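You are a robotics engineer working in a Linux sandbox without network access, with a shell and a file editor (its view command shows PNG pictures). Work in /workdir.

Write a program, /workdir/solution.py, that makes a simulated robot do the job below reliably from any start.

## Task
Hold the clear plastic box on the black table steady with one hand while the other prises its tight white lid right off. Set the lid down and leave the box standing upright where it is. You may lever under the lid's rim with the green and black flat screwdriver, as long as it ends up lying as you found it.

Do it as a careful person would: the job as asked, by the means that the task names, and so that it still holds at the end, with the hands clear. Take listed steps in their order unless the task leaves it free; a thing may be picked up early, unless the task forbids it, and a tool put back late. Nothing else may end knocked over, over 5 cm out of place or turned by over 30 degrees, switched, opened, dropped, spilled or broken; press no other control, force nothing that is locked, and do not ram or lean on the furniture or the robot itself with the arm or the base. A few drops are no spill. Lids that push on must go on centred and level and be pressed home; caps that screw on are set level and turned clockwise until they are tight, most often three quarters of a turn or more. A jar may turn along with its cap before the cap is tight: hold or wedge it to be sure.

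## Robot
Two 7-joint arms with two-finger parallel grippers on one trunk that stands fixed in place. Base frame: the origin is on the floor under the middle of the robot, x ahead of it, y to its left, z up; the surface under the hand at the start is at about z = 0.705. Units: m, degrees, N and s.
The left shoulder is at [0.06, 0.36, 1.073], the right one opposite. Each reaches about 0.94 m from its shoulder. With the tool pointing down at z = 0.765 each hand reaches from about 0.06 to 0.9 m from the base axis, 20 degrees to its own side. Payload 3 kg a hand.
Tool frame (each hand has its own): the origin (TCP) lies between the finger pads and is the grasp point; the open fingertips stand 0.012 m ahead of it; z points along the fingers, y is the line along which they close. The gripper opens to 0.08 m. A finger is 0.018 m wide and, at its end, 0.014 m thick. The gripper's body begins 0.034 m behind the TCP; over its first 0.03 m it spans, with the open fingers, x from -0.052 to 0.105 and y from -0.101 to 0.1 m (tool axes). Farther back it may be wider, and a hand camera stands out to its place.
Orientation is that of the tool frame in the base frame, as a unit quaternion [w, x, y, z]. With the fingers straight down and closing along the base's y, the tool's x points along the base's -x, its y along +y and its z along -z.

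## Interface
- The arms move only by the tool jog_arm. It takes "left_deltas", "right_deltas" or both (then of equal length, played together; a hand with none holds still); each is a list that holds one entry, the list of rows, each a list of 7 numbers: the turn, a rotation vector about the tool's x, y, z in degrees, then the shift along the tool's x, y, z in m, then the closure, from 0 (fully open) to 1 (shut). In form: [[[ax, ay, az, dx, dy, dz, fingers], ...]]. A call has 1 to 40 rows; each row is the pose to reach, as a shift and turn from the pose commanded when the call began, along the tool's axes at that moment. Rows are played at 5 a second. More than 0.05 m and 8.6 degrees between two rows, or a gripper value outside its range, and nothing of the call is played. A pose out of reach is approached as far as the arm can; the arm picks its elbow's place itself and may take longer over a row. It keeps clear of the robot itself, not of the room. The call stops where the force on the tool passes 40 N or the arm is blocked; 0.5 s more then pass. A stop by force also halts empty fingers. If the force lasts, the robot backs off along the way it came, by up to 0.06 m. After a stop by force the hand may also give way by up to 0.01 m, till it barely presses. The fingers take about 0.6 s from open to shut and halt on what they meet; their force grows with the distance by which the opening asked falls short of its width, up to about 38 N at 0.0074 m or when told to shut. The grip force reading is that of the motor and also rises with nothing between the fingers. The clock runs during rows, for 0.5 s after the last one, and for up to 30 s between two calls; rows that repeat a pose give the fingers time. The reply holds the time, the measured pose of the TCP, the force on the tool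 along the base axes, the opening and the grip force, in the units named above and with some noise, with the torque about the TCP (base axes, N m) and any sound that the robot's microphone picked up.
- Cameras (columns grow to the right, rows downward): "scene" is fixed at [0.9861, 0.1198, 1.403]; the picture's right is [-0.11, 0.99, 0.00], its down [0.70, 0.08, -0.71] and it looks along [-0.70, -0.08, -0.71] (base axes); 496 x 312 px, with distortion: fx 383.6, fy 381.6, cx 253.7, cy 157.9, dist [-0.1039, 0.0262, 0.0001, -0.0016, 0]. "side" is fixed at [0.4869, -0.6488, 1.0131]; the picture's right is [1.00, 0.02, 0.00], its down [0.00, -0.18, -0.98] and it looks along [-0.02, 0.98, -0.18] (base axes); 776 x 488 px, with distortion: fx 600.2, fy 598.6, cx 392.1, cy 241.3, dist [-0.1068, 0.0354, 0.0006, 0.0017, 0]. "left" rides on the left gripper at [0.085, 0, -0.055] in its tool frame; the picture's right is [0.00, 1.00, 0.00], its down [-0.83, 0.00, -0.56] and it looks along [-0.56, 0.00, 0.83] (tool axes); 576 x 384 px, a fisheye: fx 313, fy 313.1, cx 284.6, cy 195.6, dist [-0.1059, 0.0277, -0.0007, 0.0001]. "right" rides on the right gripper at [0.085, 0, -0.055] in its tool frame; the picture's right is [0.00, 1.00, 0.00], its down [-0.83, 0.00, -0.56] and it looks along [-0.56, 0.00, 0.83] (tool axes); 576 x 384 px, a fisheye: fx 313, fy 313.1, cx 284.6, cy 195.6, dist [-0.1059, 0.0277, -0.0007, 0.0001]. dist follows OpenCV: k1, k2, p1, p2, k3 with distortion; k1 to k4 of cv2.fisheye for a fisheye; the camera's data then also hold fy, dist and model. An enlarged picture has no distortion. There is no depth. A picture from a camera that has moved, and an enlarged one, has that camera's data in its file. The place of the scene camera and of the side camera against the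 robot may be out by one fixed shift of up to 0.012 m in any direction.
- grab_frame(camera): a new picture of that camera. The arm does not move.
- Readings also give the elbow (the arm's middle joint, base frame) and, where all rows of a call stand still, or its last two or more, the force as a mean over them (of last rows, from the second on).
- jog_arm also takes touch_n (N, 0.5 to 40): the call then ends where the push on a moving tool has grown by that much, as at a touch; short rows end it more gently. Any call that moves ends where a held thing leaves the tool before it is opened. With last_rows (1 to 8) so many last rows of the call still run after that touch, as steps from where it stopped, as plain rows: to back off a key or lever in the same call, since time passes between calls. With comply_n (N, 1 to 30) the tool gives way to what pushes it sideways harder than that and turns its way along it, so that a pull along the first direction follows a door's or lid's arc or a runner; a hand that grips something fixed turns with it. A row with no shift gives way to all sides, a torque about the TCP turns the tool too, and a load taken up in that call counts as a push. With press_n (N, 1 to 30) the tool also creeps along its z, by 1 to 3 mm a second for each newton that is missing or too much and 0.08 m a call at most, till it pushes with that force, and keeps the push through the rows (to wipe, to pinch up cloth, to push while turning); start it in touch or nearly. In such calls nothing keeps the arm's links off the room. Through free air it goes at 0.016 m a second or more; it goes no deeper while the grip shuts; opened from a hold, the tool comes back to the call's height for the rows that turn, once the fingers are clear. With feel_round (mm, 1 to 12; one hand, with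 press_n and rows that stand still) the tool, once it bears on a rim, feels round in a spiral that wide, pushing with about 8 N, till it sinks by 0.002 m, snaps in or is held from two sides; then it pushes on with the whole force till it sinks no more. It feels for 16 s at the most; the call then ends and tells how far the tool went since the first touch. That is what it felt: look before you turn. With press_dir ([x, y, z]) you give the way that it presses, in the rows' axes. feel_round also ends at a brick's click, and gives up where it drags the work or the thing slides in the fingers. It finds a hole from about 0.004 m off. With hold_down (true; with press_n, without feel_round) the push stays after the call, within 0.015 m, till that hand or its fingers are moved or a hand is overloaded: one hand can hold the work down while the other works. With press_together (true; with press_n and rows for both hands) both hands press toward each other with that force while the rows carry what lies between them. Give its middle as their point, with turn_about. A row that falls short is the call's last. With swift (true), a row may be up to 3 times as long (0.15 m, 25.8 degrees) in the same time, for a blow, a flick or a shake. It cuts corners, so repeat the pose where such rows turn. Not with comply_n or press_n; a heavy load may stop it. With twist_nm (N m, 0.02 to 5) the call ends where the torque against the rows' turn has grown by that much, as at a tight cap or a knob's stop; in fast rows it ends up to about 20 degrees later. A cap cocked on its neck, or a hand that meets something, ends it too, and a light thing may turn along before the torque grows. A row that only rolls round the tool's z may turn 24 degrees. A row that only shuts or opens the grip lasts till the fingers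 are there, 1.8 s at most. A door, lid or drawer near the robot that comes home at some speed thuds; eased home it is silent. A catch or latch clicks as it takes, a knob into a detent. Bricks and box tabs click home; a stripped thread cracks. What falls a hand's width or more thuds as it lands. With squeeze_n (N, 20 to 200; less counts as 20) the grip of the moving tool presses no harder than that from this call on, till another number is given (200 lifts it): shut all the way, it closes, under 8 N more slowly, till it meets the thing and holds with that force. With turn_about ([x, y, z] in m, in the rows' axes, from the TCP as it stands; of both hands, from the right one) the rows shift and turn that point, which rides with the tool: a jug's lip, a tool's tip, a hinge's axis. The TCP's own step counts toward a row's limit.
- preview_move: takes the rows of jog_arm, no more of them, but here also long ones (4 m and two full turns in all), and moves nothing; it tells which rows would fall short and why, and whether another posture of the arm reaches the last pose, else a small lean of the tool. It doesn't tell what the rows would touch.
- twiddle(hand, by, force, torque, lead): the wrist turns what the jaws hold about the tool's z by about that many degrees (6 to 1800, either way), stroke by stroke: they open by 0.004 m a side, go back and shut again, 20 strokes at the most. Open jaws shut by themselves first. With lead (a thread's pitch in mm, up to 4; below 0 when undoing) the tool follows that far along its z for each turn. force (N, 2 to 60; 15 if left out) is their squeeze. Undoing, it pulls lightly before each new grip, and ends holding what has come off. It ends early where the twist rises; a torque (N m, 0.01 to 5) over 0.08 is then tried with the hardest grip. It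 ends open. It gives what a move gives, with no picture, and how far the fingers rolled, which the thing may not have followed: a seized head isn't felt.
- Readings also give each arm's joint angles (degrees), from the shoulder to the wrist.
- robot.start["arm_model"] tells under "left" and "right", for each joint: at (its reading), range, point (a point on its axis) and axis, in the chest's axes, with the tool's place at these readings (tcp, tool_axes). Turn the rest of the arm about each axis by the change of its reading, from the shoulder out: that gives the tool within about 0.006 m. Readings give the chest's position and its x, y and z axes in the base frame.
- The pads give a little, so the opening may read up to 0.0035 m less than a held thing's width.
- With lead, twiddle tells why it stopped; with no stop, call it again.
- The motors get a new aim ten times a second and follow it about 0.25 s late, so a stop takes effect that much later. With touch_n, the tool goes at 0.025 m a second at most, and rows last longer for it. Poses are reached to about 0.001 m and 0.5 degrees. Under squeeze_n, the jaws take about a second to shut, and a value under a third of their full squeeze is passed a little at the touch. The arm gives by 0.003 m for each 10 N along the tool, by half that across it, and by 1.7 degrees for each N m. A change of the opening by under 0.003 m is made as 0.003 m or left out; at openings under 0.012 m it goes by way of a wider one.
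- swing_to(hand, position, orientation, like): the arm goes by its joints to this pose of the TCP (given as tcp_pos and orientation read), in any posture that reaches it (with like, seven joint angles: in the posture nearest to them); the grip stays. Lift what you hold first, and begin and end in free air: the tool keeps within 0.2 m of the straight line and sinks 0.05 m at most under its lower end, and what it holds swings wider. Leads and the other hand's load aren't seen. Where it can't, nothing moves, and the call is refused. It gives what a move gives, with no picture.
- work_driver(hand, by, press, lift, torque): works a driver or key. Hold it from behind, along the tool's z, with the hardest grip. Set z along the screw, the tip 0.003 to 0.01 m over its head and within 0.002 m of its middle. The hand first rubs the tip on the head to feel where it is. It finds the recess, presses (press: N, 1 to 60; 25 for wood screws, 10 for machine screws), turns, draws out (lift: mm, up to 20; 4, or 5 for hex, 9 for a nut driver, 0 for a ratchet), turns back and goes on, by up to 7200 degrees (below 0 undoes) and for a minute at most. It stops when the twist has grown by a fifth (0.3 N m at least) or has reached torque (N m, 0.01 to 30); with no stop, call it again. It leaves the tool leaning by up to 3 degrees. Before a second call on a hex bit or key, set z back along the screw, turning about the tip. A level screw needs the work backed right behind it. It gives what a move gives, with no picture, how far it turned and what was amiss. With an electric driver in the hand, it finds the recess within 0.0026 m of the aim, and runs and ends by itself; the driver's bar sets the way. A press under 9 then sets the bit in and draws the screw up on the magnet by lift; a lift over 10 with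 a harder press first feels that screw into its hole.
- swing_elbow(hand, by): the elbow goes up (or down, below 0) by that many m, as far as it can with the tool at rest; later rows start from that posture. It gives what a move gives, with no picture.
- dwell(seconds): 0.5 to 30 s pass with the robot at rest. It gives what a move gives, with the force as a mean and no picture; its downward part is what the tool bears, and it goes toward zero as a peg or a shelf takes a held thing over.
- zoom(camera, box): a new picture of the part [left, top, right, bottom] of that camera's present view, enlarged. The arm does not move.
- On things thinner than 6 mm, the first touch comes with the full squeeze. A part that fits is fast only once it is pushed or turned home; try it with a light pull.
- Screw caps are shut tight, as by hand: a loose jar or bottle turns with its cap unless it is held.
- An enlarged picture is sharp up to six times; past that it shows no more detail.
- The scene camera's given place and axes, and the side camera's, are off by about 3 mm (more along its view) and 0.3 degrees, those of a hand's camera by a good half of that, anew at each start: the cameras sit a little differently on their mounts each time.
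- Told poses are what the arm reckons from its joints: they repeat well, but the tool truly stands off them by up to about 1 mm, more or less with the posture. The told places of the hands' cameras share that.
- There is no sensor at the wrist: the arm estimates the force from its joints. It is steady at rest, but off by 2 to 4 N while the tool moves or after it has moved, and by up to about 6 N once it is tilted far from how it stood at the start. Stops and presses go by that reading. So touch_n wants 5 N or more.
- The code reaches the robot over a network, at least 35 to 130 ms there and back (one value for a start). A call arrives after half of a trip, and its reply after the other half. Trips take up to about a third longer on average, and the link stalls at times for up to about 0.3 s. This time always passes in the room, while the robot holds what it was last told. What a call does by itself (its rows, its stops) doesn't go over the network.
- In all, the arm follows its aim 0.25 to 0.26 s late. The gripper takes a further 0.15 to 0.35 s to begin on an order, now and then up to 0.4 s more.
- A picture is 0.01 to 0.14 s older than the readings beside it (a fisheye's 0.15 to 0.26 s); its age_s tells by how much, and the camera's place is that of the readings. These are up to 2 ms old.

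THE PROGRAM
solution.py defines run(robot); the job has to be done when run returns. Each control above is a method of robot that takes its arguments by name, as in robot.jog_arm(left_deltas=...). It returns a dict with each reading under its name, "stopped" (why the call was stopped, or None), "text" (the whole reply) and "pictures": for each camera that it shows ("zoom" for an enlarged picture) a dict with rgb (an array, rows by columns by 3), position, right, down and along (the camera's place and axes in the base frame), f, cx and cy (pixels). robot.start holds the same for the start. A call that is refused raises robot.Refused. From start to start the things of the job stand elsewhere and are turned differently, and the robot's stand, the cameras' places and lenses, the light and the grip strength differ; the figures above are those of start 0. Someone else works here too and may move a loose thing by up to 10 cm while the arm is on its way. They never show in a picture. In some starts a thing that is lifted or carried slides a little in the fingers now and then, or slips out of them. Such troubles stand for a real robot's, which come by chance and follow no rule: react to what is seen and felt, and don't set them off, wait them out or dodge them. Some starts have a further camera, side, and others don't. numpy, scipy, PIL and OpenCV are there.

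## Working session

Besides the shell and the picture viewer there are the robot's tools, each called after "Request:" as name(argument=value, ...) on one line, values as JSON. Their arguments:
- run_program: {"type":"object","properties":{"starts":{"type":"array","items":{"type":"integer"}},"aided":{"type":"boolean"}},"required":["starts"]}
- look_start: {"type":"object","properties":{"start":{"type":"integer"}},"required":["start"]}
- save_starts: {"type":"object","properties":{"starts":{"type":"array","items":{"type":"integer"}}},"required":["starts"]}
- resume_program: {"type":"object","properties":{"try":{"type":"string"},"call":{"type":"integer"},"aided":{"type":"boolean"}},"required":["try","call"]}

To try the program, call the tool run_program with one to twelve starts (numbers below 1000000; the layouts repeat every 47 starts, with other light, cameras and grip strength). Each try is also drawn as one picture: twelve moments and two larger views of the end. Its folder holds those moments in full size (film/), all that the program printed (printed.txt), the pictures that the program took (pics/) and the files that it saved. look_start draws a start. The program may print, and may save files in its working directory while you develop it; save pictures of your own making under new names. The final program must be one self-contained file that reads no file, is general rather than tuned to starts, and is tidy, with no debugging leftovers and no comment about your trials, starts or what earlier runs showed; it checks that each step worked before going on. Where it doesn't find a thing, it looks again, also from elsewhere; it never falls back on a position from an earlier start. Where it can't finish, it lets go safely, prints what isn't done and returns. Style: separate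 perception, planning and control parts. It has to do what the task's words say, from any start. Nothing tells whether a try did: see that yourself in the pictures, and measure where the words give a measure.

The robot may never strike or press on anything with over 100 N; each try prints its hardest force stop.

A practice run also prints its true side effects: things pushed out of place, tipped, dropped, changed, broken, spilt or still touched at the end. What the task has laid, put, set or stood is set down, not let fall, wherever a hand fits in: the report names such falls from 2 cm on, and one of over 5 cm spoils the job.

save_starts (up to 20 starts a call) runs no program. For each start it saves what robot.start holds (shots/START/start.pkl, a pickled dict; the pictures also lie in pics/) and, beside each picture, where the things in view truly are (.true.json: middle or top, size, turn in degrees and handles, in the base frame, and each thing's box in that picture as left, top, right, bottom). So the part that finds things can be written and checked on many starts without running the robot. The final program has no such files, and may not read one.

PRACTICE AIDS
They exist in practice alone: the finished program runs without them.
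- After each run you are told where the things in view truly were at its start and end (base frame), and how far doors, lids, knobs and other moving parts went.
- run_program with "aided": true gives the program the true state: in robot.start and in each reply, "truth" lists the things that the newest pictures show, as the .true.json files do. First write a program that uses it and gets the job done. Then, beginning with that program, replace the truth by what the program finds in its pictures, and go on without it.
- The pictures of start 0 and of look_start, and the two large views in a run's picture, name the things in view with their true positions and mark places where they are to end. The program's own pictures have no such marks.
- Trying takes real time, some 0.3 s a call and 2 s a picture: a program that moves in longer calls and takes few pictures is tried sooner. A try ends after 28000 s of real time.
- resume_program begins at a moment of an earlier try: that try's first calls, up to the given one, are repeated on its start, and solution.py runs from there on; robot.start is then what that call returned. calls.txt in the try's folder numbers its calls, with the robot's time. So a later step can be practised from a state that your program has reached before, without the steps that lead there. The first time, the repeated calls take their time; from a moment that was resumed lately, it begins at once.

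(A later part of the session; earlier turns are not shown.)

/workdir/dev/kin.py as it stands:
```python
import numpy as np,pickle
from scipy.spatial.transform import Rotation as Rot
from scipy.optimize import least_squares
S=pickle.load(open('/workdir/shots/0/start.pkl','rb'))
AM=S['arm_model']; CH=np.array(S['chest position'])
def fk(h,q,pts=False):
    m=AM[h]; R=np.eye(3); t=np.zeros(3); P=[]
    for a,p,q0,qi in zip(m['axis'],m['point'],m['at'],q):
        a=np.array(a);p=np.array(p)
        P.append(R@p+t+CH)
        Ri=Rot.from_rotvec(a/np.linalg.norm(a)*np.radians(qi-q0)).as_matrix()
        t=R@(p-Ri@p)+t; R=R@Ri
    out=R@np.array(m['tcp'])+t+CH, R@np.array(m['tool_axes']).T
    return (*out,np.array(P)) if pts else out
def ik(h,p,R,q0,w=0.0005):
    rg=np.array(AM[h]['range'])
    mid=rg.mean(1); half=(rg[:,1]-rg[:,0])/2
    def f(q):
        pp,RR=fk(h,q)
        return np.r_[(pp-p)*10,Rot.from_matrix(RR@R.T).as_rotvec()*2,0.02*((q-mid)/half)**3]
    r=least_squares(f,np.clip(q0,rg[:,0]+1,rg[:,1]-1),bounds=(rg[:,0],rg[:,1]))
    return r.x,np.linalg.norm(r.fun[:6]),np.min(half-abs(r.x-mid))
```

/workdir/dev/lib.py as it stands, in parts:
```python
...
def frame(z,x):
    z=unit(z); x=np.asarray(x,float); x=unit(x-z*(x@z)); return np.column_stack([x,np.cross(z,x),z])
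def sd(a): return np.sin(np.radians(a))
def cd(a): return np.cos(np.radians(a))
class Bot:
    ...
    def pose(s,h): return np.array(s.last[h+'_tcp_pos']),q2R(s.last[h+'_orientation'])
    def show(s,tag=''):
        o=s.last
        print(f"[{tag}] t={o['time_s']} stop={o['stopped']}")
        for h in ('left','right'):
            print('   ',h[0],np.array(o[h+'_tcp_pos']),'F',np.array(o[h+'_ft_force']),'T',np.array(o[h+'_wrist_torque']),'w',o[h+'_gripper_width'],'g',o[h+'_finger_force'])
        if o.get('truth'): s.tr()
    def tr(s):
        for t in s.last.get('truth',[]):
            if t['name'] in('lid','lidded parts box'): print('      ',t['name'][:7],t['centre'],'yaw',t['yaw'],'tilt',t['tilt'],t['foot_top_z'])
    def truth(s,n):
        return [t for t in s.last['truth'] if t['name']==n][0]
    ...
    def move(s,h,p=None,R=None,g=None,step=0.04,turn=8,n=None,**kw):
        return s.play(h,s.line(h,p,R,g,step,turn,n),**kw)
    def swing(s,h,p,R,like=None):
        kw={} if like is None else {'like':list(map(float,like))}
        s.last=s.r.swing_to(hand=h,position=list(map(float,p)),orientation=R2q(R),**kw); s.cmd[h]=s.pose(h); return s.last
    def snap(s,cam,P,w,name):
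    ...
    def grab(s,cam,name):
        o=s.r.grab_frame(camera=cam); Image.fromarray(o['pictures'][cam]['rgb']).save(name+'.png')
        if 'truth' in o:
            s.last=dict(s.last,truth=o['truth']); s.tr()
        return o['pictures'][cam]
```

Request:
run_program(starts=[0], aided=true)

```text
start 0: the program ran to its end; ended at 17 s after 20 calls; force stops 0; side effects: parts box is still touched; picture: runs/004_start0/film.png
truly, at the start (base frame, m): lidded parts box middle [0.545, 0.1, 0.735], turned -180.0 degrees; right brass pad middle [0.666, 0.316, 0.749], slid to 0.0 (shut 0.0, open 0.0); left brass pad middle [0.666, 0.36, 0.749], slid to 0.0 (shut 0.0, open 0.0); test button middle [0.706, 0.357, 0.752], slid to -0.0 (shut 0.0, open 0.003); tester relay base middle [0.7, 0.402, 0.76], slid to 0.0 (shut 0.0, open 0.0); flat screwdriver middle [0.55, 0.35, 0.72], turned 90.0 degrees; tester dial middle [0.666, 0.454, 0.757], turned to 0.0 degrees (shut 0.0, open 80.0); nine volt battery middle [0.736, 0.452, 0.773], turned 90.0 degrees; relay tester middle [0.7, 0.39, 0.726], turned 90.0 degrees; lid middle [0.545, 0.1, 0.764], turned -180.0 degrees; board wire middle [0.833, -0.131, 0.77], turned 90.0 degrees; plug-in relay middle [0.835, -0.183, 0.767], turned 90.0 degrees; battery holder middle [0.736, 0.452, 0.753], slid to 0.0 (shut 0.0, open 0.0); short clear terminal cover middle [0.821, -0.127, 0.75], turned 90.0 degrees; yellow wire length middle [0.845, -0.104, 0.767], turned to 0.0 degrees (shut 0.0, open 110.0); black wire length middle [0.853, -0.146, 0.762], turned to -0.0 degrees (shut 0.0, open 110.0)
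truly, at the end (base frame, m): lidded parts box middle [0.553, 0.1, 0.735], turned -179.0 degrees; lid middle [0.553, 0.1, 0.764], turned -179.0 degrees; flat screwdriver middle [0.55, 0.35, 0.72], turned 90.0 degrees; right brass pad middle [0.666, 0.316, 0.749], slid to 0.0 (shut 0.0, open 0.0); blue wire length middle [0.793, 0.135, 0.707], turned to 0.0 degrees (shut 0.0, open 110.0); left brass pad middle [0.666, 0.36, 0.749], slid to 0.0 (shut 0.0, open 0.0); black wire length middle [0.804, 0.072, 0.707], turned to 0.0 degrees (shut 0.0, open 110.0); board wire middle [0.833, -0.131, 0.77], turned 90.0 degrees; plug-in relay middle [0.835, -0.183, 0.767], turned 90.0 degrees; short clear terminal cover middle [0.821, -0.127, 0.75], turned 90.0 degrees; blue wire length middle [0.818, 0.11, 0.707], turned to 0.0 degrees (shut 0.0, open 110.0); yellow wire length middle [0.851, -0.162, 0.771], turned to -0.0 degrees (shut 0.0, open 110.0); yellow wire length middle [0.845, -0.104, 0.767], turned to 0.0 degrees (shut 0.0, open 110.0); test button middle [0.706, 0.357, 0.752], slid to -0.0 (shut 0.0, open 0.003); black wire length middle [0.853, -0.146, 0.762], turned to -0.0 degrees (shut 0.0, open 110.0); board wire middle [0.854, -0.122, 0.761], turned 90.0 degrees
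truly, parts that move: right brass pad slides from 0 (shut) to 0 (open) mm: 0 at the start, 0 to 0 on the way, 0 at the end; left brass pad slides from 0 (shut) to 0 (open) mm: 0 at the start, 0 to 0 on the way, 0 at the end; test button slides from 0 (shut) to 3 (open) mm: -0 at the start, -0 to -0 on the way, -0 at the end; tester relay base slides from 0 (shut) to 0 (open) mm: 0 at the start, 0 to 0 on the way, 0 at the end; tester dial turns from 0 (shut) to 80 (open) degrees: 0 at the start, 0 to 0 on the way, 0 at the end; battery holder slides from 0 (shut) to 0 (open) mm: 0 at the start, 0 to 0 on the way, 0 at the end; yellow wire length turns from 0 (shut) to 110 (open) degrees: 0 at the start, 0 to 0 on the way, 0 at the end; black wire length turns from 0 (shut) to 110 (open) degrees: -0 at the start, -0 to -0 on the way, -0 at the end
05, 0.766]
       lid [0.545, 0.1, 0.764] yaw -180.0 tilt 0 [0.756, 0.773]
[0.07] t=11.2 stop=None
    l [0.475  0.0995 0.7382] F [ 1.   0.8 -1.8] T [ 0.05  0.13 -0.16] w 0.0799 g 0.0
    r [ 0.6146 -0.1532  1.0041] F [2.2 0.8 0.8] T [-0.15  0.26  0.07] w 0.0799 g 0.0
       lidded  [0.545, 0.1, 0.735] yaw -180.0 tilt 0 [0.705, 0.766]
       lid [0.545, 0.1, 0.764] yaw -180.0 tilt 0 [0.756, 0.773]
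       lidded  [0.545, 0.1, 0.735] yaw -180.0 tilt 0 [0.705, 0.766]
       lid [0.545, 0.1, 0.764] yaw -180.0 tilt 0 [0.756, 0.773]
[0.065] t=12.4 stop=None
    l [0.48   0.0995 0.7382] F [-0.2  0.8 -2.8] T [-0.09 -0.06 -0.02] w 0.0799 g 0.1
    r [ 0.6145 -0.1533  1.0041] F [1.8 1.2 1.1] T [-0.18  0.23  0.07] w 0.0799 g 0.0
       lidded  [0.545, 0.1, 0.735] yaw -180.0 tilt 0 [0.705, 0.766]
       lid [0.545, 0.1, 0.764] yaw -180.0 tilt 0 [0.756, 0.773]
       lidded  [0.545, 0.1, 0.735] yaw -180.0 tilt 0 [0.705, 0.766]
       lid [0.545, 0.1, 0.764] yaw -180.0 tilt 0 [0.756, 0.773]
[0.06] t=13.6 stop=None
    l [0.4847 0.0992 0.7385] F [-0.9  1.1 -3.3] T [-0.02 -0.21 -0.17] w 0.0799 g 0.1
    r [ 0.6146 -0.1533  1.0041] F [1.9 1.2 1. ] T [-0.19  0.24  0.08] w 0.0799 g 0.0
       lidded  [0.547, 0.1, 0.735] yaw -180.0 tilt 0 [0.705, 0.766]
       lid [0.547, 0.1, 0.764] yaw -180.0 tilt 0 [0.756, 0.773]
       lidded  [0.547, 0.1, 0.735] yaw -180.0 tilt 0 [0.705, 0.766]
       lid [0.547, 0.1, 0.764] yaw -180.0 tilt 0 [0.756, 0.773]
[0.055] t=14.8 stop=None
    l [0.4899 0.0997 0.7379] F [ 0.7  2.  -1.8] T [ 0.03  0.09 -0.16] w 0.0799 g 0.0
    r [ 0.6146 -0.1532  1.0041] F [2.1 1.2 1.5] T [-0.21  0.26  0.09] w 0.0799 g 0.2
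       lidded  [0.553, 0.1, 0.735] yaw -180.0 tilt 0 [0.705, 0.766]
       lid [0.553, 0.1, 0.764] yaw -180.0 tilt 0 [0.756, 0.773]
       lidded  [0.553, 0.1, 0.735] yaw -180.0 tilt 0 [0.705, 0.766]
       lid [0.553, 0.1, 0.764] yaw -180.0 tilt 0 [0.756, 0.773]
       lidded  [0.553, 0.1, 0.735] yaw -180.0 tilt 0 [0.705, 0.766]
       lid [0.553, 0.1, 0.764] yaw -180.0 tilt 0 [0.756, 0.773]
[grip] t=16.7 stop=None
    l [0.4898 0.0993 0.7381] F [ 0.9  1.8 -2. ] T [ 0.06  0.06 -0.16] w 0.0775 g 37.8
    r [ 0.6146 -0.1533  1.0041] F [2.3 1.1 1.5] T [-0.2   0.27  0.09] w 0.0799 g 0.0
       lidded  [0.553, 0.1, 0.735] yaw -179.0 tilt 0 [0.705, 0.766]
       lid [0.553, 0.1, 0.764] yaw -179.0 tilt 0 [0.756, 0.773]
       lidded  [0.553, 0.1, 0.735] yaw -179.0 tilt 0 [0.705, 0.766]
       lid [0.553, 0.1, 0.764] yaw -179.0 tilt 0 [0.756, 0.773]
```

```bash
cd /workdir; head -50 runs/004_start0/printed.txt; cat > dev/mont.py <<'E'
import sys
from PIL import Image,ImageDraw
def mont(files,out,cols=2,w=776):
    ims=[Image.open(f).convert('RGB') for f in files]
    ims=[i.resize((w,int(i.height*w/i.width))) for i in ims]
    h=max(i.height for i in ims); rows=-(-len(ims)//cols)
    W=Image.new('RGB',(cols*w,rows*h))
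    for k,(i,f) in enumerate(zip(ims,files)):
        ImageDraw.Draw(i).text((4,4),'/'.join(f.split('/')[-2:]),fill=(255,255,0))
        W.paste(i,((k%cols)*w,(k//cols)*h))
    W.save(out)
if __name__=='__main__':
    mont(sys.argv[3:],'/workdir/m.png',int(sys.argv[1]),int(sys.argv[2]))
E
cd runs/004_start0; python3 ../../dev/mont.py 2 776 a0.png b3.png c1.png c0.png
```

```text
time_s: 3.6
left_tcp_pos: [0.4047, 0.1003, 0.8599]
left_orientation: [-0.001, 0.866, -0.001, 0.501]
left_ft_force: [0.9, 1.1, -1.3]
left_wrist_torque: [0.24, 0.09, -0.07]
left_gripper_width: 0.0799
left_finger_force: 0.2
left_joint angles: [75.5, 7.5, -26.5, 155.5, -121.1, 46.9, -15.5]
left_elbow: [0.1241, 0.258, 1.3772]
right_tcp_pos: [0.6145, -0.1531, 1.0041]
right_orientation: [0.0, -0.001, 1.0, 0.0]
right_ft_force: [-0.6, 1.7, 0.7]
right_wrist_torque: [-0.09, -0.07, 0.02]
right_gripper_width: 0.0799
right_finger_force: 0.1
right_joint angles: [16.8, 11.4, 3.8, 114.1, -0.9, 54.5, 21.0]
right_elbow: [0.1952, -0.3132, 1.367]
chest position: [0.0001, -0.0, 1.0732]
chest axes: [[1.0, 0.0, 0.0], [0.0, 1.0, -0.0001], [0.0, 0.0001, 1.0]] dict_keys([])
time_s: 5.2
left_tcp_pos: [0.42, 0.0998, 0.7377]
left_orientation: [0.0, 0.866, 0.002, 0.499]
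left_ft_force: [0.9, 0.2, -1.0]
left_wrist_torque: [0.3, 0.13, -0.13]
left_gripper_width: 0.0799
left_finger_force: 0.0
left_joint angles: [75.0, 35.6, -22.9, 143.0, -126.9, 47.1, 5.9]
left_elbow: [0.155, 0.1308, 1.2859]
right_tcp_pos: [0.6147, -0.1533, 1.0041]
right_orientation: [0.0, 0.0, 1.0, 0.0]
right_ft_force: [1.8, 0.2, 0.9]
right_wrist_torque: [-0.11, 0.21, 0.08]
right_gripper_width: 0.0799
right_finger_force: 0.0
right_joint angles: [16.8, 11.4, 3.8, 114.1, -0.9, 54.5, 21.0]
right_elbow: [0.1952, -0.3132, 1.367]
left joints allow a turn about the tool's z of: [300.0, -120.0]
chest position: [0.0001, -0.0001, 1.0732]
chest axes: [[1.0, 0.0, 0.0], [0.0, 1.0, 0.0], [0.0, 0.0, 1.0]] dict_keys([])
       lidded  [0.545, 0.1, 0.735] yaw -180.0 tilt 0 [0.705, 0.766]
       lid [0.545, 0.1, 0.764] yaw -180.0 tilt 0 [0.756, 0.773]
[0.09] t=7.5 stop=None
    l [0.4548 0.0997 0.738 ] F [ 0.   0.5 -1.6] T [ 0.1   0.09 -0.15] w 0.0799 g 0.1
    r [ 0.6146 -0.1533  1.0041] F [1.9 0.1 1. ] T [-0.09  0.22  0.08] w 0.0799 g 0.1
       lidded  [0.545, 0.1, 0.735] yaw -180.0 tilt 0 [0.705, 0.766]
       lid [0.545, 0.1, 0.764] yaw -180.0 tilt 0 [0.756, 0.773]
       lidded  [0.545, 0.1, 0.735] yaw -180.0 tilt 0 [0.705, 0.766]
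       lid [0.545, 0.1, 0.764] yaw -180.0 tilt 0 [0.756, 0.773]
[0.08] t=8.8 stop=None
    l [0.4653 0.0993 0.7379] F [ 0.1  1.5 -2.8] T [ 0.04  0.01 -0.25] w 0.0799 g 0.1
```

View /workdir/m.png

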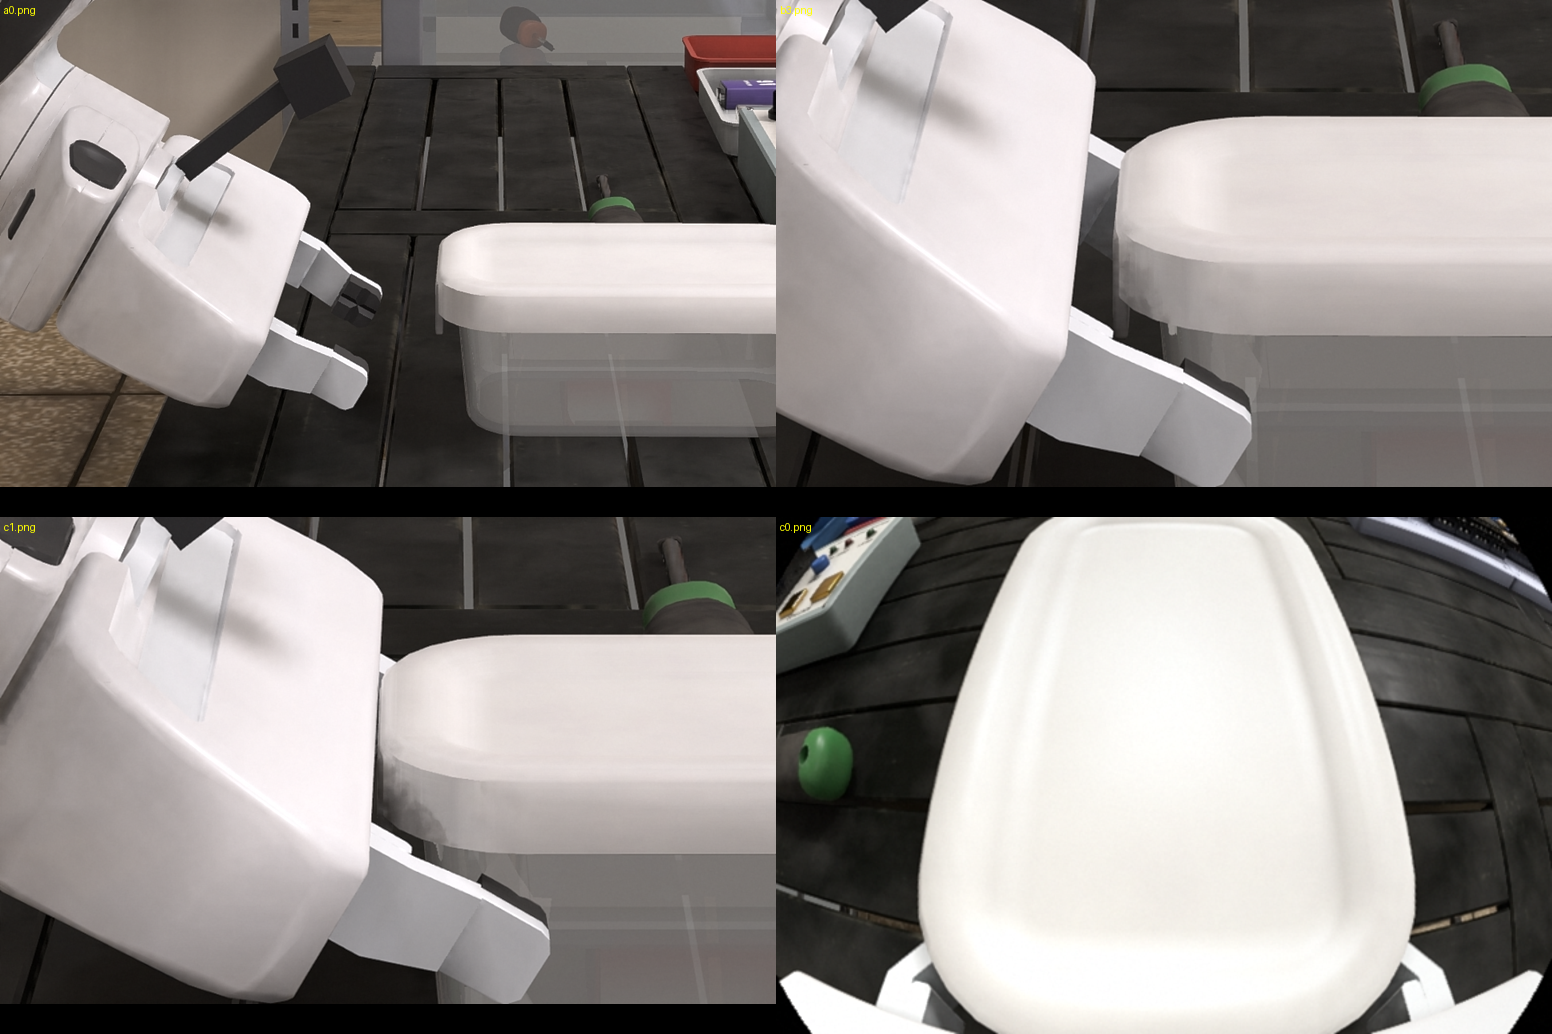

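```bash
cd /workdir; cat > dev/t2.py <<'E'
import sys; sys.path.insert(0,'/workdir/dev')
from kin import *; from lib import *
for bx,by in [(0.526,0.1),(0.54,0.15),(0.58,-0.04),(0.68,-0.086),(0.68,0.07)]:
  for pitch in (20,35,50):
    R=frame([0,cd(pitch),-sd(pitch)],[1,0,0]); p=np.array([bx,by-0.04,0.78])
    seen=[]
    for q0 in ([16,11,4,114,0,54,-160],[0,40,0,110,60,54,-160],[0,40,0,110,60,54,110],[0,40,0,110,-60,54,110]):
        q,e,m=ik('right',p,R,np.array(q0,float))
        if e<0.01 and not any(abs(q-s).max()<5 for s in seen): seen.append(q);print(bx,by,pitch,np.round(q),round(e,3),round(m),np.round(fk('right',q,1)[2][[3,4]],2).tolist())
E
python3 dev/t2.py
```

```text
0.526 0.1 20 [ -37.   96.   63.  120.  -26.    1. -175.] 0.0 3 [[0.35, -0.49, 1.0], [0.44, -0.14, 0.84]]
0.526 0.1 20 [ -8.  55.  42. 113.  92.  34. 107.] 0.0 12 [[0.36, -0.35, 1.21], [0.5, -0.11, 0.93]]
0.526 0.1 35 [ -27.   79.   56.  119.  -41.   -1. -145.] 0.0 20 [[0.37, -0.45, 1.09], [0.45, -0.14, 0.86]]
0.526 0.1 35 [  3.  47.  35. 113.  90.  24. 119.] 0.008 0 [[0.33, -0.3, 1.24], [0.48, -0.07, 0.96]]
0.526 0.1 50 [ -19.   65.   50.  117.  -49.    5. -125.] 0.0 34 [[0.37, -0.4, 1.16], [0.48, -0.13, 0.89]]
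0.54 0.15 20 [ -28.   97.   65.  112.  -22.    1. -176.] 0.001 2 [[0.37, -0.44, 1.0], [0.45, -0.09, 0.84]]
0.54 0.15 20 [ -1.  58.  40. 105.  93.  32. 111.] 0.0 8 [[0.36, -0.31, 1.19], [0.51, -0.06, 0.93]]
0.54 0.15 35 [ -19.   80.   56.  111.  -35.   -0. -148.] 0.0 19 [[0.38, -0.4, 1.08], [0.47, -0.09, 0.86]]
0.54 0.15 50 [ -10.   66.   48.  110.  -39.    6. -130.] 0.0 33 [[0.38, -0.35, 1.15], [0.48, -0.07, 0.9]]
0.58 -0.04 20 [ -54.   91.   63.  122.  -13.   18. -190.] 0.0 8 [[0.31, -0.57, 1.03], [0.49, -0.27, 0.87]]
0.58 -0.04 20 [  0.  44.  14. 115.  88.  59. 114.] 0.0 5 [[0.34, -0.34, 1.25], [0.54, -0.25, 0.93]]
0.58 -0.04 35 [ -48.   79.   60.  123.  -28.   14. -168.] 0.0 20 [[0.33, -0.55, 1.09], [0.49, -0.26, 0.88]]
0.58 -0.04 50 [ -40.   67.   55.  122.  -39.   15. -148.] 0.0 32 [[0.34, -0.51, 1.16], [0.51, -0.25, 0.91]]
0.68 -0.086 20 [ -47.   88.   64.  101.   -0.   33. -197.] 0.0 11 [[0.33, -0.54, 1.05], [0.6, -0.31, 0.88]]
0.68 -0.086 35 [ -44.   80.   61.  104.  -14.   28. -181.] 0.0 19 [[0.34, -0.53, 1.09], [0.59, -0.3, 0.9]]
0.68 -0.086 50 [ -38.   70.   56.  104.  -25.   28. -165.] 0.0 29 [[0.35, -0.5, 1.14], [0.6, -0.28, 0.92]]
0.68 0.07 20 [ -27.   91.   65.   92.    5.   23. -196.] 0.0 8 [[0.38, -0.44, 1.04], [0.6, -0.16, 0.87]]
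0.68 0.07 35 [ -22.   81.   59.   93.   -8.   20. -176.] 0.0 18 [[0.38, -0.42, 1.08], [0.59, -0.14, 0.89]]
0.68 0.07 50 [ -15.   70.   50.   92.  -17.   23. -159.] 0.0 29 [[0.38, -0.38, 1.13], [0.6, -0.13, 0.92]]
```

```bash
cd /workdir; cat > dev/e2.py <<'E'
def run(robot):
    B=Bot(robot)
    c=np.array(B.truth('lid')['centre']); bx,by=c[:2]
    pitch=28
    R=frame([cd(pitch),0,-sd(pitch)],[0,0,1])
    o=B.swing('left',[bx-0.14,by,0.86],R,like=[70,42,-25,135,-130,44,5])
    o=B.move('left',[bx-0.115,by,0.734],R)
    B.move('left',[bx-0.066,by,0.734],R,step=0.005); B.show('in')
    B.move('left',g=1); B.show('grip')
    B.snap('side',[bx-0.12,by,0.76],0.11,f'a0')
    p=30
    R=frame([0,cd(p),-sd(p)],[1,0,0])
    def tcp(tip): return np.array(tip)-R@np.array([0,0.04,0.012])
    o=B.swing('right',tcp([bx,by-0.12,0.85]),R,like=[-30,85,58,119,-35,0,-155]); print(o['text'])
    B.move('right',tcp([bx,by-0.07,0.745]),R)
    B.move('right',tcp([bx,by-0.043,0.745]),R,step=0.005); B.show('under')
    B.grab('right','a1'); B.snap('side',[bx,by,0.76],0.16,f'a2')
    for i,z in enumerate(np.arange(0.749,0.785,0.002)):
        B.move('right',tcp([bx,by-0.043,z]),R); B.show(round(z,4))
        if i%2: B.grab('right',f'b{i:02d}')
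    B.snap('side',[bx,by,0.76],0.16,f'a3')
E
cat dev/lib.py dev/e2.py > solution.py
```

```text
(no output)
```

Request:
run_program(starts=[0], aided=true)

```text
start 0: the program ran to its end; ended at 33 s after 39 calls; force stops 0; side effects: none; picture: runs/005_start0/film.png
truly, at the start (base frame, m): lidded parts box middle [0.545, 0.1, 0.735], turned -180.0 degrees; right brass pad middle [0.666, 0.316, 0.749], slid to 0.0 (shut 0.0, open 0.0); left brass pad middle [0.666, 0.36, 0.749], slid to 0.0 (shut 0.0, open 0.0); test button middle [0.706, 0.357, 0.752], slid to -0.0 (shut 0.0, open 0.003); tester relay base middle [0.7, 0.402, 0.76], slid to 0.0 (shut 0.0, open 0.0); flat screwdriver middle [0.55, 0.35, 0.72], turned 90.0 degrees; tester dial middle [0.666, 0.454, 0.757], turned to 0.0 degrees (shut 0.0, open 80.0); nine volt battery middle [0.736, 0.452, 0.773], turned 90.0 degrees; relay tester middle [0.7, 0.39, 0.726], turned 90.0 degrees; lid middle [0.545, 0.1, 0.764], turned -180.0 degrees; board wire middle [0.833, -0.131, 0.77], turned 90.0 degrees; plug-in relay middle [0.835, -0.183, 0.767], turned 90.0 degrees; battery holder middle [0.736, 0.452, 0.753], slid to 0.0 (shut 0.0, open 0.0); short clear terminal cover middle [0.821, -0.127, 0.75], turned 90.0 degrees; yellow wire length middle [0.845, -0.104, 0.767], turned to 0.0 degrees (shut 0.0, open 110.0); black wire length middle [0.853, -0.146, 0.762], turned to -0.0 degrees (shut 0.0, open 110.0)
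truly, at the end (base frame, m): lidded parts box middle [0.569, 0.123, 0.735], turned -159.0 degrees; lid middle [0.569, 0.123, 0.764], turned -159.0 degrees; flat screwdriver middle [0.55, 0.35, 0.72], turned 90.0 degrees; blue wire length middle [0.793, 0.135, 0.707], turned to 0.0 degrees (shut 0.0, open 110.0); black wire length middle [0.804, 0.072, 0.707], turned to 0.0 degrees (shut 0.0, open 110.0); right brass pad middle [0.666, 0.316, 0.749], slid to 0.0 (shut 0.0, open 0.0); blue wire length middle [0.818, 0.11, 0.707], turned to 0.0 degrees (shut 0.0, open 110.0); black wire length middle [0.831, 0.049, 0.709], turned to 0.0 degrees (shut 0.0, open 110.0); black wire length middle [0.832, 0.055, 0.707], turned to 0.0 degrees (shut 0.0, open 110.0); left brass pad middle [0.666, 0.36, 0.749], slid to 0.0 (shut 0.0, open 0.0); fork lead middle [0.844, 0.085, 0.706], turned 90.0 degrees; yellow wire length middle [0.837, 0.151, 0.707], turned to 0.0 degrees (shut 0.0, open 110.0); black wire length middle [0.858, 0.029, 0.707], turned to -0.0 degrees (shut 0.0, open 110.0); test button middle [0.706, 0.357, 0.752], slid to -0.0 (shut 0.0, open 0.003); black wire length middle [0.866, 0.055, 0.709], turned to 0.0 degrees (shut 0.0, open 110.0); yellow wire length middle [0.867, 0.019, 0.713], turned to 0.0 degrees (shut 0.0, open 110.0)
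truly, parts that move: right brass pad slides from 0 (shut) to 0 (open) mm: 0 at the start, 0 to 0 on the way, 0 at the end; left brass pad slides from 0 (shut) to 0 (open) mm: 0 at the start, 0 to 0 on the way, 0 at the end; test button slides from 0 (shut) to 3 (open) mm: -0 at the start, -0 to -0 on the way, -0 at the end; tester relay base slides from 0 (shut) to 0 (open) mm: 0 at the start, 0 to 0 on the way, 0 at the end; tester dial turns from 0 (shut) to 80 (open) degrees: 0 at the start, 0 to 0 on the way, 0 at the end; battery holder slides from 0 (shut) to 0 (open) mm: 0 at the start, 0 to 0 on the way, 0 at the end; yellow wire length turns from 0 (shut) to 110 (open) degrees: 0 at the start, 0 to 0 on the way, 0 at the end; black wire length turns from 0 (shut) to 110 (open) degrees: -0 at the start, -0 to -0 on the way, -0 at the end
ilt 0 [0.756, 0.773]
[0.775] t=28.6 stop=None
    l [0.4786 0.0997 0.7335] F [ 0.7  0.7 -1.2] T [0.09 0.07 0.06] w 0.0 g 29.9
    r [0.545  0.0668 0.815 ] F [0.6 3.4 0.1] T [ 0.16  0.14 -0.03] w 0.0799 g 0.0
       lidded  [0.569, 0.123, 0.735] yaw -159.0 tilt 0 [0.705, 0.766]
       lid [0.569, 0.123, 0.764] yaw -159.0 tilt 0 [0.756, 0.773]
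       lidded  [0.569, 0.123, 0.735] yaw -159.0 tilt 0 [0.705, 0.766]
       lid [0.569, 0.123, 0.764] yaw -159.0 tilt 0 [0.756, 0.773]
[0.777] t=29.5 stop=None
    l [0.4786 0.0996 0.7335] F [ 0.7  0.6 -1.2] T [0.09 0.08 0.06] w 0.0 g 29.6
    r [0.545  0.0667 0.8171] F [1.1 2.2 0. ] T [0.23 0.16 0.1 ] w 0.0799 g 0.1
       lidded  [0.569, 0.123, 0.735] yaw -159.0 tilt 0 [0.705, 0.766]
       lid [0.569, 0.123, 0.764] yaw -159.0 tilt 0 [0.756, 0.773]
[0.779] t=30.2 stop=None
    l [0.4787 0.0996 0.7335] F [ 0.8  0.6 -1.2] T [0.09 0.08 0.08] w 0.0 g 29.9
    r [0.5451 0.0664 0.8195] F [-0.7  2.5 -0.1] T [0.23 0.02 0.03] w 0.0799 g 0.1
       lidded  [0.569, 0.123, 0.735] yaw -159.0 tilt 0 [0.705, 0.766]
       lid [0.569, 0.123, 0.764] yaw -159.0 tilt 0 [0.756, 0.773]
       lidded  [0.569, 0.123, 0.735] yaw -159.0 tilt 0 [0.705, 0.766]
       lid [0.569, 0.123, 0.764] yaw -159.0 tilt 0 [0.756, 0.773]
[0.781] t=31.2 stop=None
    l [0.4787 0.0997 0.7335] F [ 0.7  0.7 -1.4] T [0.09 0.05 0.07] w 0.0 g 29.8
    r [0.5454 0.0665 0.8212] F [0.5 3.8 0.5] T [0.09 0.1  0.08] w 0.0799 g 0.0
       lidded  [0.569, 0.123, 0.735] yaw -159.0 tilt 0 [0.705, 0.766]
       lid [0.569, 0.123, 0.764] yaw -159.0 tilt 0 [0.756, 0.773]
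[0.783] t=31.9 stop=None
    l [0.4786 0.0997 0.7335] F [ 0.7  0.6 -1.3] T [0.1  0.07 0.07] w 0.0 g 29.2
    r [0.5453 0.0664 0.8232] F [-0.4  1.7 -0.8] T [ 0.31  0.09 -0.04] w 0.0799 g 0.1
       lidded  [0.569, 0.123, 0.735] yaw -159.0 tilt 0 [0.705, 0.766]
       lid [0.569, 0.123, 0.764] yaw -159.0 tilt 0 [0.756, 0.773]
       lidded  [0.569, 0.123, 0.735] yaw -159.0 tilt 0 [0.705, 0.766]
       lid [0.569, 0.123, 0.764] yaw -159.0 tilt 0 [0.756, 0.773]
[0.785] t=32.8 stop=None
    l [0.4787 0.0997 0.7335] F [ 0.7  0.6 -1.3] T [0.09 0.07 0.06] w 0.0 g 29.7
    r [0.5454 0.0664 0.8257] F [ 0.2  2.  -0.4] T [0.29 0.11 0.01] w 0.0799 g 0.0
       lidded  [0.569, 0.123, 0.735] yaw -159.0 tilt 0 [0.705, 0.766]
       lid [0.569, 0.123, 0.764] yaw -159.0 tilt 0 [0.756, 0.773]
       lidded  [0.569, 0.123, 0.735] yaw -159.0 tilt 0 [0.705, 0.766]
       lid [0.569, 0.123, 0.764] yaw -159.0 tilt 0 [0.756, 0.773]
```

```bash
cd /workdir; grep -v "^right_\|^left_\|^chest" runs/005_start0/printed.txt | awk '!(/lidded|lid \[/) || !seen[$0]++' | head -90; cd runs/005_start0; python3 ../../dev/mont.py 2 776 a0.png a1.png a2.png a3.png
```

```text
[in] t=7.5 stop=None
    l [0.479  0.0993 0.7339] F [ 0.   1.5 -1.3] T [ 0.15  0.14 -0.21] w 0.0799 g 0.1
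    r [ 0.6146 -0.1533  1.0041] F [1.2 1.3 0.9] T [-0.19  0.13  0.05] w 0.0799 g 0.1
       lidded  [0.545, 0.1, 0.735] yaw -180.0 tilt 0 [0.705, 0.766]
       lid [0.545, 0.1, 0.764] yaw -180.0 tilt 0 [0.756, 0.773]
[grip] t=9.0 stop=None
    l [0.4788 0.0993 0.7339] F [ 0.   1.7 -1.3] T [ 0.18  0.15 -0.25] w 0.0765 g 38.0
    r [ 0.6146 -0.1532  1.0041] F [1.2 1.2 1. ] T [-0.17  0.12  0.06] w 0.0799 g 0.1
time_s: 14.0
[under] t=16.9 stop=None
    l [0.4787 0.0995 0.7338] F [ 1.3  0.7 -2.5] T [ 0.17  0.09 -0.15] w 0.0765 g 37.9
    r [0.5455 0.0672 0.7852] F [0.5 1.8 2.3] T [0.04 0.12 0.  ] w 0.0799 g 0.0
[0.749] t=18.0 stop=None
    l [0.4788 0.0996 0.7338] F [ 1.2  1.  -2.5] T [ 0.21  0.07 -0.13] w 0.0765 g 38.6
    r [0.545  0.0669 0.7896] F [-0.4  2.4 -0.7] T [ 0.25  0.17 -0.05] w 0.0799 g 0.0
[0.751] t=18.8 stop=None
    l [0.4788 0.0996 0.7338] F [ 1.5  0.8 -2.5] T [ 0.17  0.08 -0.14] w 0.0765 g 38.0
    r [0.545  0.0671 0.7915] F [0.3 2.7 0.8] T [ 0.18  0.25 -0.02] w 0.0799 g 0.1
[0.753] t=19.7 stop=None
    l [0.4788 0.0996 0.7339] F [ 1.3  1.1 -2.3] T [ 0.13  0.05 -0.12] w 0.0765 g 38.1
    r [0.545  0.0672 0.7933] F [-0.6  2.5 -0.7] T [ 0.19  0.21 -0.14] w 0.0799 g 0.0
       lid [0.545, 0.1, 0.765] yaw -180.0 tilt 0 [0.756, 0.773]
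[0.755] t=20.4 stop=None
    l [0.479  0.0996 0.7342] F [ 1.8  1.4 -1. ] T [ 0.06  0.   -0.07] w 0.0765 g 38.2
    r [0.5446 0.0672 0.7948] F [-1.   2.5 -3. ] T [ 0.33  0.14 -0.1 ] w 0.0799 g 0.1
       lidded  [0.545, 0.1, 0.737] yaw -180.0 tilt 1 [0.705, 0.769]
       lid [0.545, 0.1, 0.766] yaw -180.0 tilt 1 [0.756, 0.776]
[0.757] t=21.3 stop=None
    l [0.4791 0.0997 0.735 ] F [1.7 2.  1.6] T [ 0.04 -0.02 -0.06] w 0.0765 g 38.1
    r [0.5441 0.0674 0.7968] F [-2.2  1.8 -3. ] T [ 0.28  0.14 -0.13] w 0.0799 g 0.2
       lidded  [0.545, 0.1, 0.739] yaw -179.0 tilt 3 [0.704, 0.774]
       lid [0.544, 0.1, 0.768] yaw -179.0 tilt 3 [0.755, 0.781]
[0.759] t=22.1 stop=None
    l [0.4793 0.0998 0.7354] F [2.5 2.1 2.7] T [-0.03 -0.03  0.02] w 0.0765 g 37.9
    r [0.5449 0.0673 0.7984] F [-1.8  0.1 -4.2] T [ 0.41  0.25 -0.03] w 0.0799 g 0.2
       lidded  [0.545, 0.101, 0.741] yaw -179.0 tilt 4 [0.704, 0.778]
       lid [0.543, 0.101, 0.77] yaw -179.0 tilt 4 [0.754, 0.785]
[0.761] t=23.0 stop=None
    l [0.4793 0.0998 0.7356] F [1.9 2.6 4.6] T [-0.04 -0.05  0.02] w 0.0765 g 38.2
    r [0.5445 0.0672 0.8005] F [-2.2  0.2 -5. ] T [ 0.46  0.19 -0.12] w 0.0799 g 0.3
       lidded  [0.545, 0.101, 0.743] yaw -179.0 tilt 6 [0.704, 0.782]
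       lid [0.542, 0.101, 0.772] yaw -179.0 tilt 6 [0.754, 0.789]
[0.763] t=23.7 stop=None
    l [0.4794 0.0999 0.736 ] F [2.5 3.3 4.9] T [-0.08 -0.02  0.05] w 0.0765 g 38.2
    r [0.545  0.067  0.8023] F [-3.2  1.8 -4.9] T [ 0.21  0.14 -0.2 ] w 0.0799 g 0.3
       lidded  [0.545, 0.101, 0.744] yaw -179.0 tilt 7 [0.703, 0.785]
       lid [0.541, 0.101, 0.773] yaw -179.0 tilt 7 [0.753, 0.793]
[0.765] t=24.6 stop=None
    l [0.4792 0.0999 0.7364] F [2.2 3.2 6.8] T [-0.08 -0.04  0.04] w 0.0765 g 37.6
    r [0.5443 0.0668 0.8045] F [-2.2  0.8 -5.6] T [ 0.37  0.13 -0.1 ] w 0.0799 g 0.3
       lidded  [0.545, 0.101, 0.747] yaw -179.0 tilt 9 [0.703, 0.79]
       lid [0.54, 0.101, 0.775] yaw -179.0 tilt 9 [0.753, 0.798]
[0.767] t=25.4 stop=None
    l [0.4798 0.0998 0.7365] F [2.5 2.8 5.5] T [-0.28 -0.5  -0.02] w 0.0765 g 37.8
    r [0.5448 0.0671 0.8059] F [-0.4  1.7 -7.3] T [ 0.18  0.06 -0.01] w 0.0799 g 0.3
       lidded  [0.545, 0.101, 0.748] yaw -179.0 tilt 10 [0.703, 0.793]
       lid [0.54, 0.101, 0.776] yaw -179.0 tilt 10 [0.752, 0.8]
       lid [0.54, 0.101, 0.776] yaw -179.0 tilt 10 [0.752, 0.801]
[0.769] t=26.3 stop=None
    l [0.4795 0.0996 0.7366] F [2.3 2.8 5.2] T [-0.4  -0.61  0.  ] w 0.0765 g 37.6
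    r [0.5445 0.0673 0.8073] F [-1.7  1.8 -9.6] T [ 0.27 -0.05 -0.09] w 0.0799 g 0.1
       lidded  [0.545, 0.101, 0.748] yaw -179.0 tilt 11 [0.702, 0.794]
       lid [0.54, 0.101, 0.777] yaw -179.0 tilt 11 [0.752, 0.802]
[0.771] t=26.9 stop=stopped in row 1 (left hand): the held thing left the tool; the commanded pose is now the measured one
    l [0.4786 0.0997 0.7335] F [-0.1  1.1 -1.4] T [0.09 0.07 0.09] w 0.0544 g 0.0
    r [0.5452 0.0671 0.8123] F [-1.6  0.8 -0.5] T [ 0.28  0.05 -0.22] w 0.0799 g 0.0
       lidded  [0.561, 0.119, 0.735] yaw -160.0 tilt 0 [0.705, 0.766]
       lid [0.561, 0.119, 0.764] yaw -160.0 tilt 0 [0.756, 0.773]
       lidded  [0.563, 0.12, 0.735] yaw -160.0 tilt 0 [0.705, 0.766]
       lid [0.563, 0.12, 0.764] yaw -160.0 tilt 0 [0.756, 0.773]
[0.773] t=27.8 stop=None
    l [0.4787 0.0997 0.7335] F [ 0.7  0.6 -1.3] T [0.09 0.07 0.07] w 0.0 g 29.4
    r [0.5453 0.0667 0.8135] F [-0.8  2.7  0.1] T [ 0.23  0.07 -0.13] w 0.0799 g 0.1
       lidded  [0.569, 0.123, 0.735] yaw -159.0 tilt 0 [0.705, 0.766]
       lid [0.569, 0.123, 0.764] yaw -159.0 tilt 0 [0.756, 0.773]
[0.775] t=28.6 stop=None
    l [0.4786 0.0997 0.7335] F [ 0.7  0.7 -1.2] T [0.09 0.07 0.06] w 0.0 g 29.9
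    r [0.545  0.0668 0.815 ] F [0.6 3.4 0.1] T [ 0.16  0.14 -0.03] w 0.0799 g 0.0
[0.777] t=29.5 stop=None
    l [0.4786 0.0996 0.7335] F [ 0.7  0.6 -1.2] T [0.09 0.08 0.06] w 0.0 g 29.6
    r [0.545  0.0667 0.8171] F [1.1 2.2 0. ] T [0.23 0.16 0.1 ] w 0.0799 g 0.1
[0.779] t=30.2 stop=None
    l [0.4787 0.0996 0.7335] F [ 0.8  0.6 -1.2] T [0.09 0.08 0.08] w 0.0 g 29.9
    r [0.5451 0.0664 0.8195] F [-0.7  2.5 -0.1] T [0.23 0.02 0.03] w 0.0799 g 0.1
[0.781] t=31.2 stop=None
    l [0.4787 0.0997 0.7335] F [ 0.7  0.7 -1.4] T [0.09 0.05 0.07] w 0.0 g 29.8
    r [0.5454 0.0665 0.8212] F [0.5 3.8 0.5] T [0.09 0.1  0.08] w 0.0799 g 0.0
[0.783] t=31.9 stop=None
    l [0.4786 0.0997 0.7335] F [ 0.7  0.6 -1.3] T [0.1  0.07 0.07] w 0.0 g 29.2
    r [0.5453 0.0664 0.8232] F [-0.4  1.7 -0.8] T [ 0.31  0.09 -0.04] w 0.0799 g 0.1
```

View /workdir/m.png

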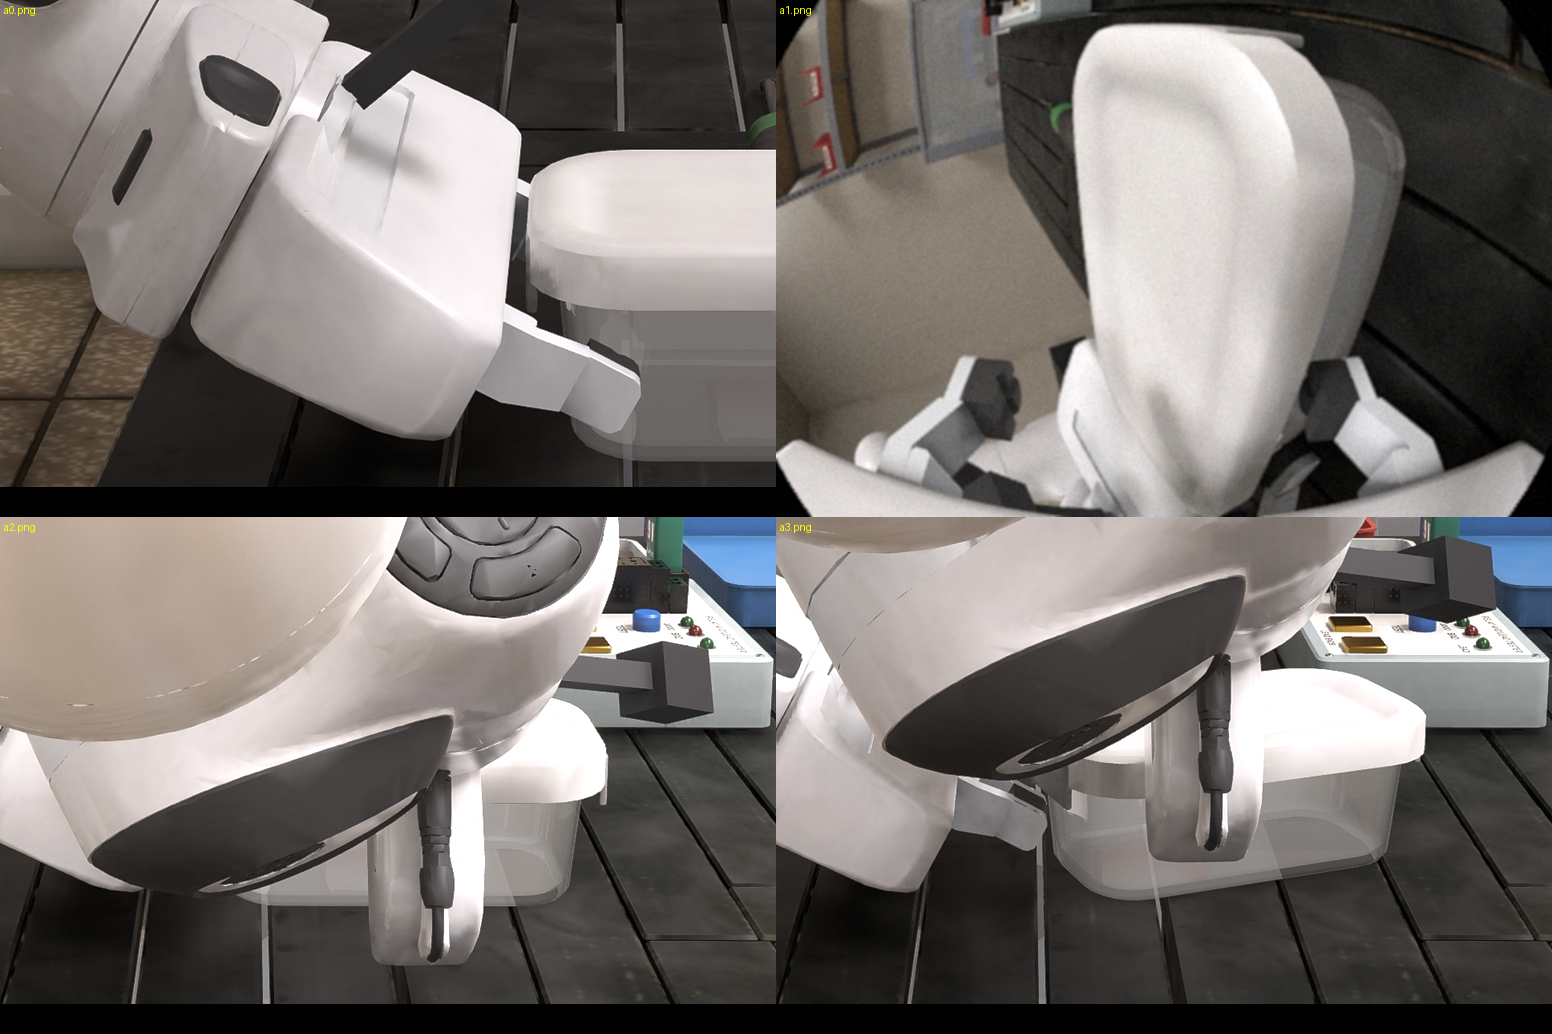

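```bash
cd /workdir; python3 - <<'E'
import re
s=open('dev/lib.py').read()
a=s.index("    def show("); b=s.index("    def truth(")
s=s[:a]+'''    def show(s,tag=''):
        o=s.last
        f=lambda v,n=1:' '.join(f'{x:.{n}f}' for x in v)
        print(f"[{tag}]",*[f"{h[0]}: {f(np.array(o[h+'_tcp_pos'])*1000)} F {f(o[h+'_ft_force'])} T {f(o[h+'_wrist_torque'],2)} w {o[h+'_gripper_width']*1000:.1f} g {o[h+'_finger_force']:.0f} |" for h in ('left','right')],o['stopped'] or '',s.trs())
    def trs(s):
        return ' '.join(f"{t['name'][:4]} {[round(x*1000) for x in t['centre']]} y{t['yaw']:.0f} t{t['tilt']}" for t in s.last.get('truth',[]) if t['name'] in('lid','lidded parts box'))
    def tr(s): pass
'''+s[b:]
open('dev/lib.py','w').write(s)
E
cat > dev/e3.py <<'E'
def run(robot):
    B=Bot(robot)
    c=np.array(B.truth('lid')['centre']); bx,by=c[:2]
    pitch=28
    R=frame([cd(pitch),0,-sd(pitch)],[0,0,1])
    o=B.swing('left',[bx-0.14,by,0.86],R,like=[70,42,-25,135,-130,44,5])
    o=B.move('left',[bx-0.115,by,0.7335],R)
    B.move('left',[bx-0.0635,by,0.7335],R,step=0.005); B.show('in')
    B.move('left',g=1); B.show('grip')
    p=30; x=bx-0.042
    R=frame([0,cd(p),-sd(p)],[1,0,0])
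    def tcp(tip): return np.array(tip)-R@np.array([0,0.04,0.012])
    o=B.swing('right',tcp([bx,by-0.12,0.85]),R,like=[-30,85,58,119,-35,0,-155])
    B.move('right',tcp([bx,by-0.07,0.749]),R); B.show('pre')
    B.move('right',tcp([x,by-0.07,0.749]),R,step=0.01); B.show('pre2')
    B.move('right',tcp([x,by-0.043,0.749]),R,step=0.005); B.show('under')
    B.grab('right','a1'); B.grab('left','a2')
    for i,z in enumerate(np.arange(0.753,0.785,0.002)):
        B.move('right',tcp([x,by-0.043,z]),R); B.show(round(z,4))
        if i%3==2: B.grab('right',f'b{i:02d}')
        if B.last['stopped']: break
    B.snap('scene',[bx,by,0.76],0.16,f'a3')
E
cat dev/lib.py dev/e3.py > solution.py
```

```text
(no output)
```

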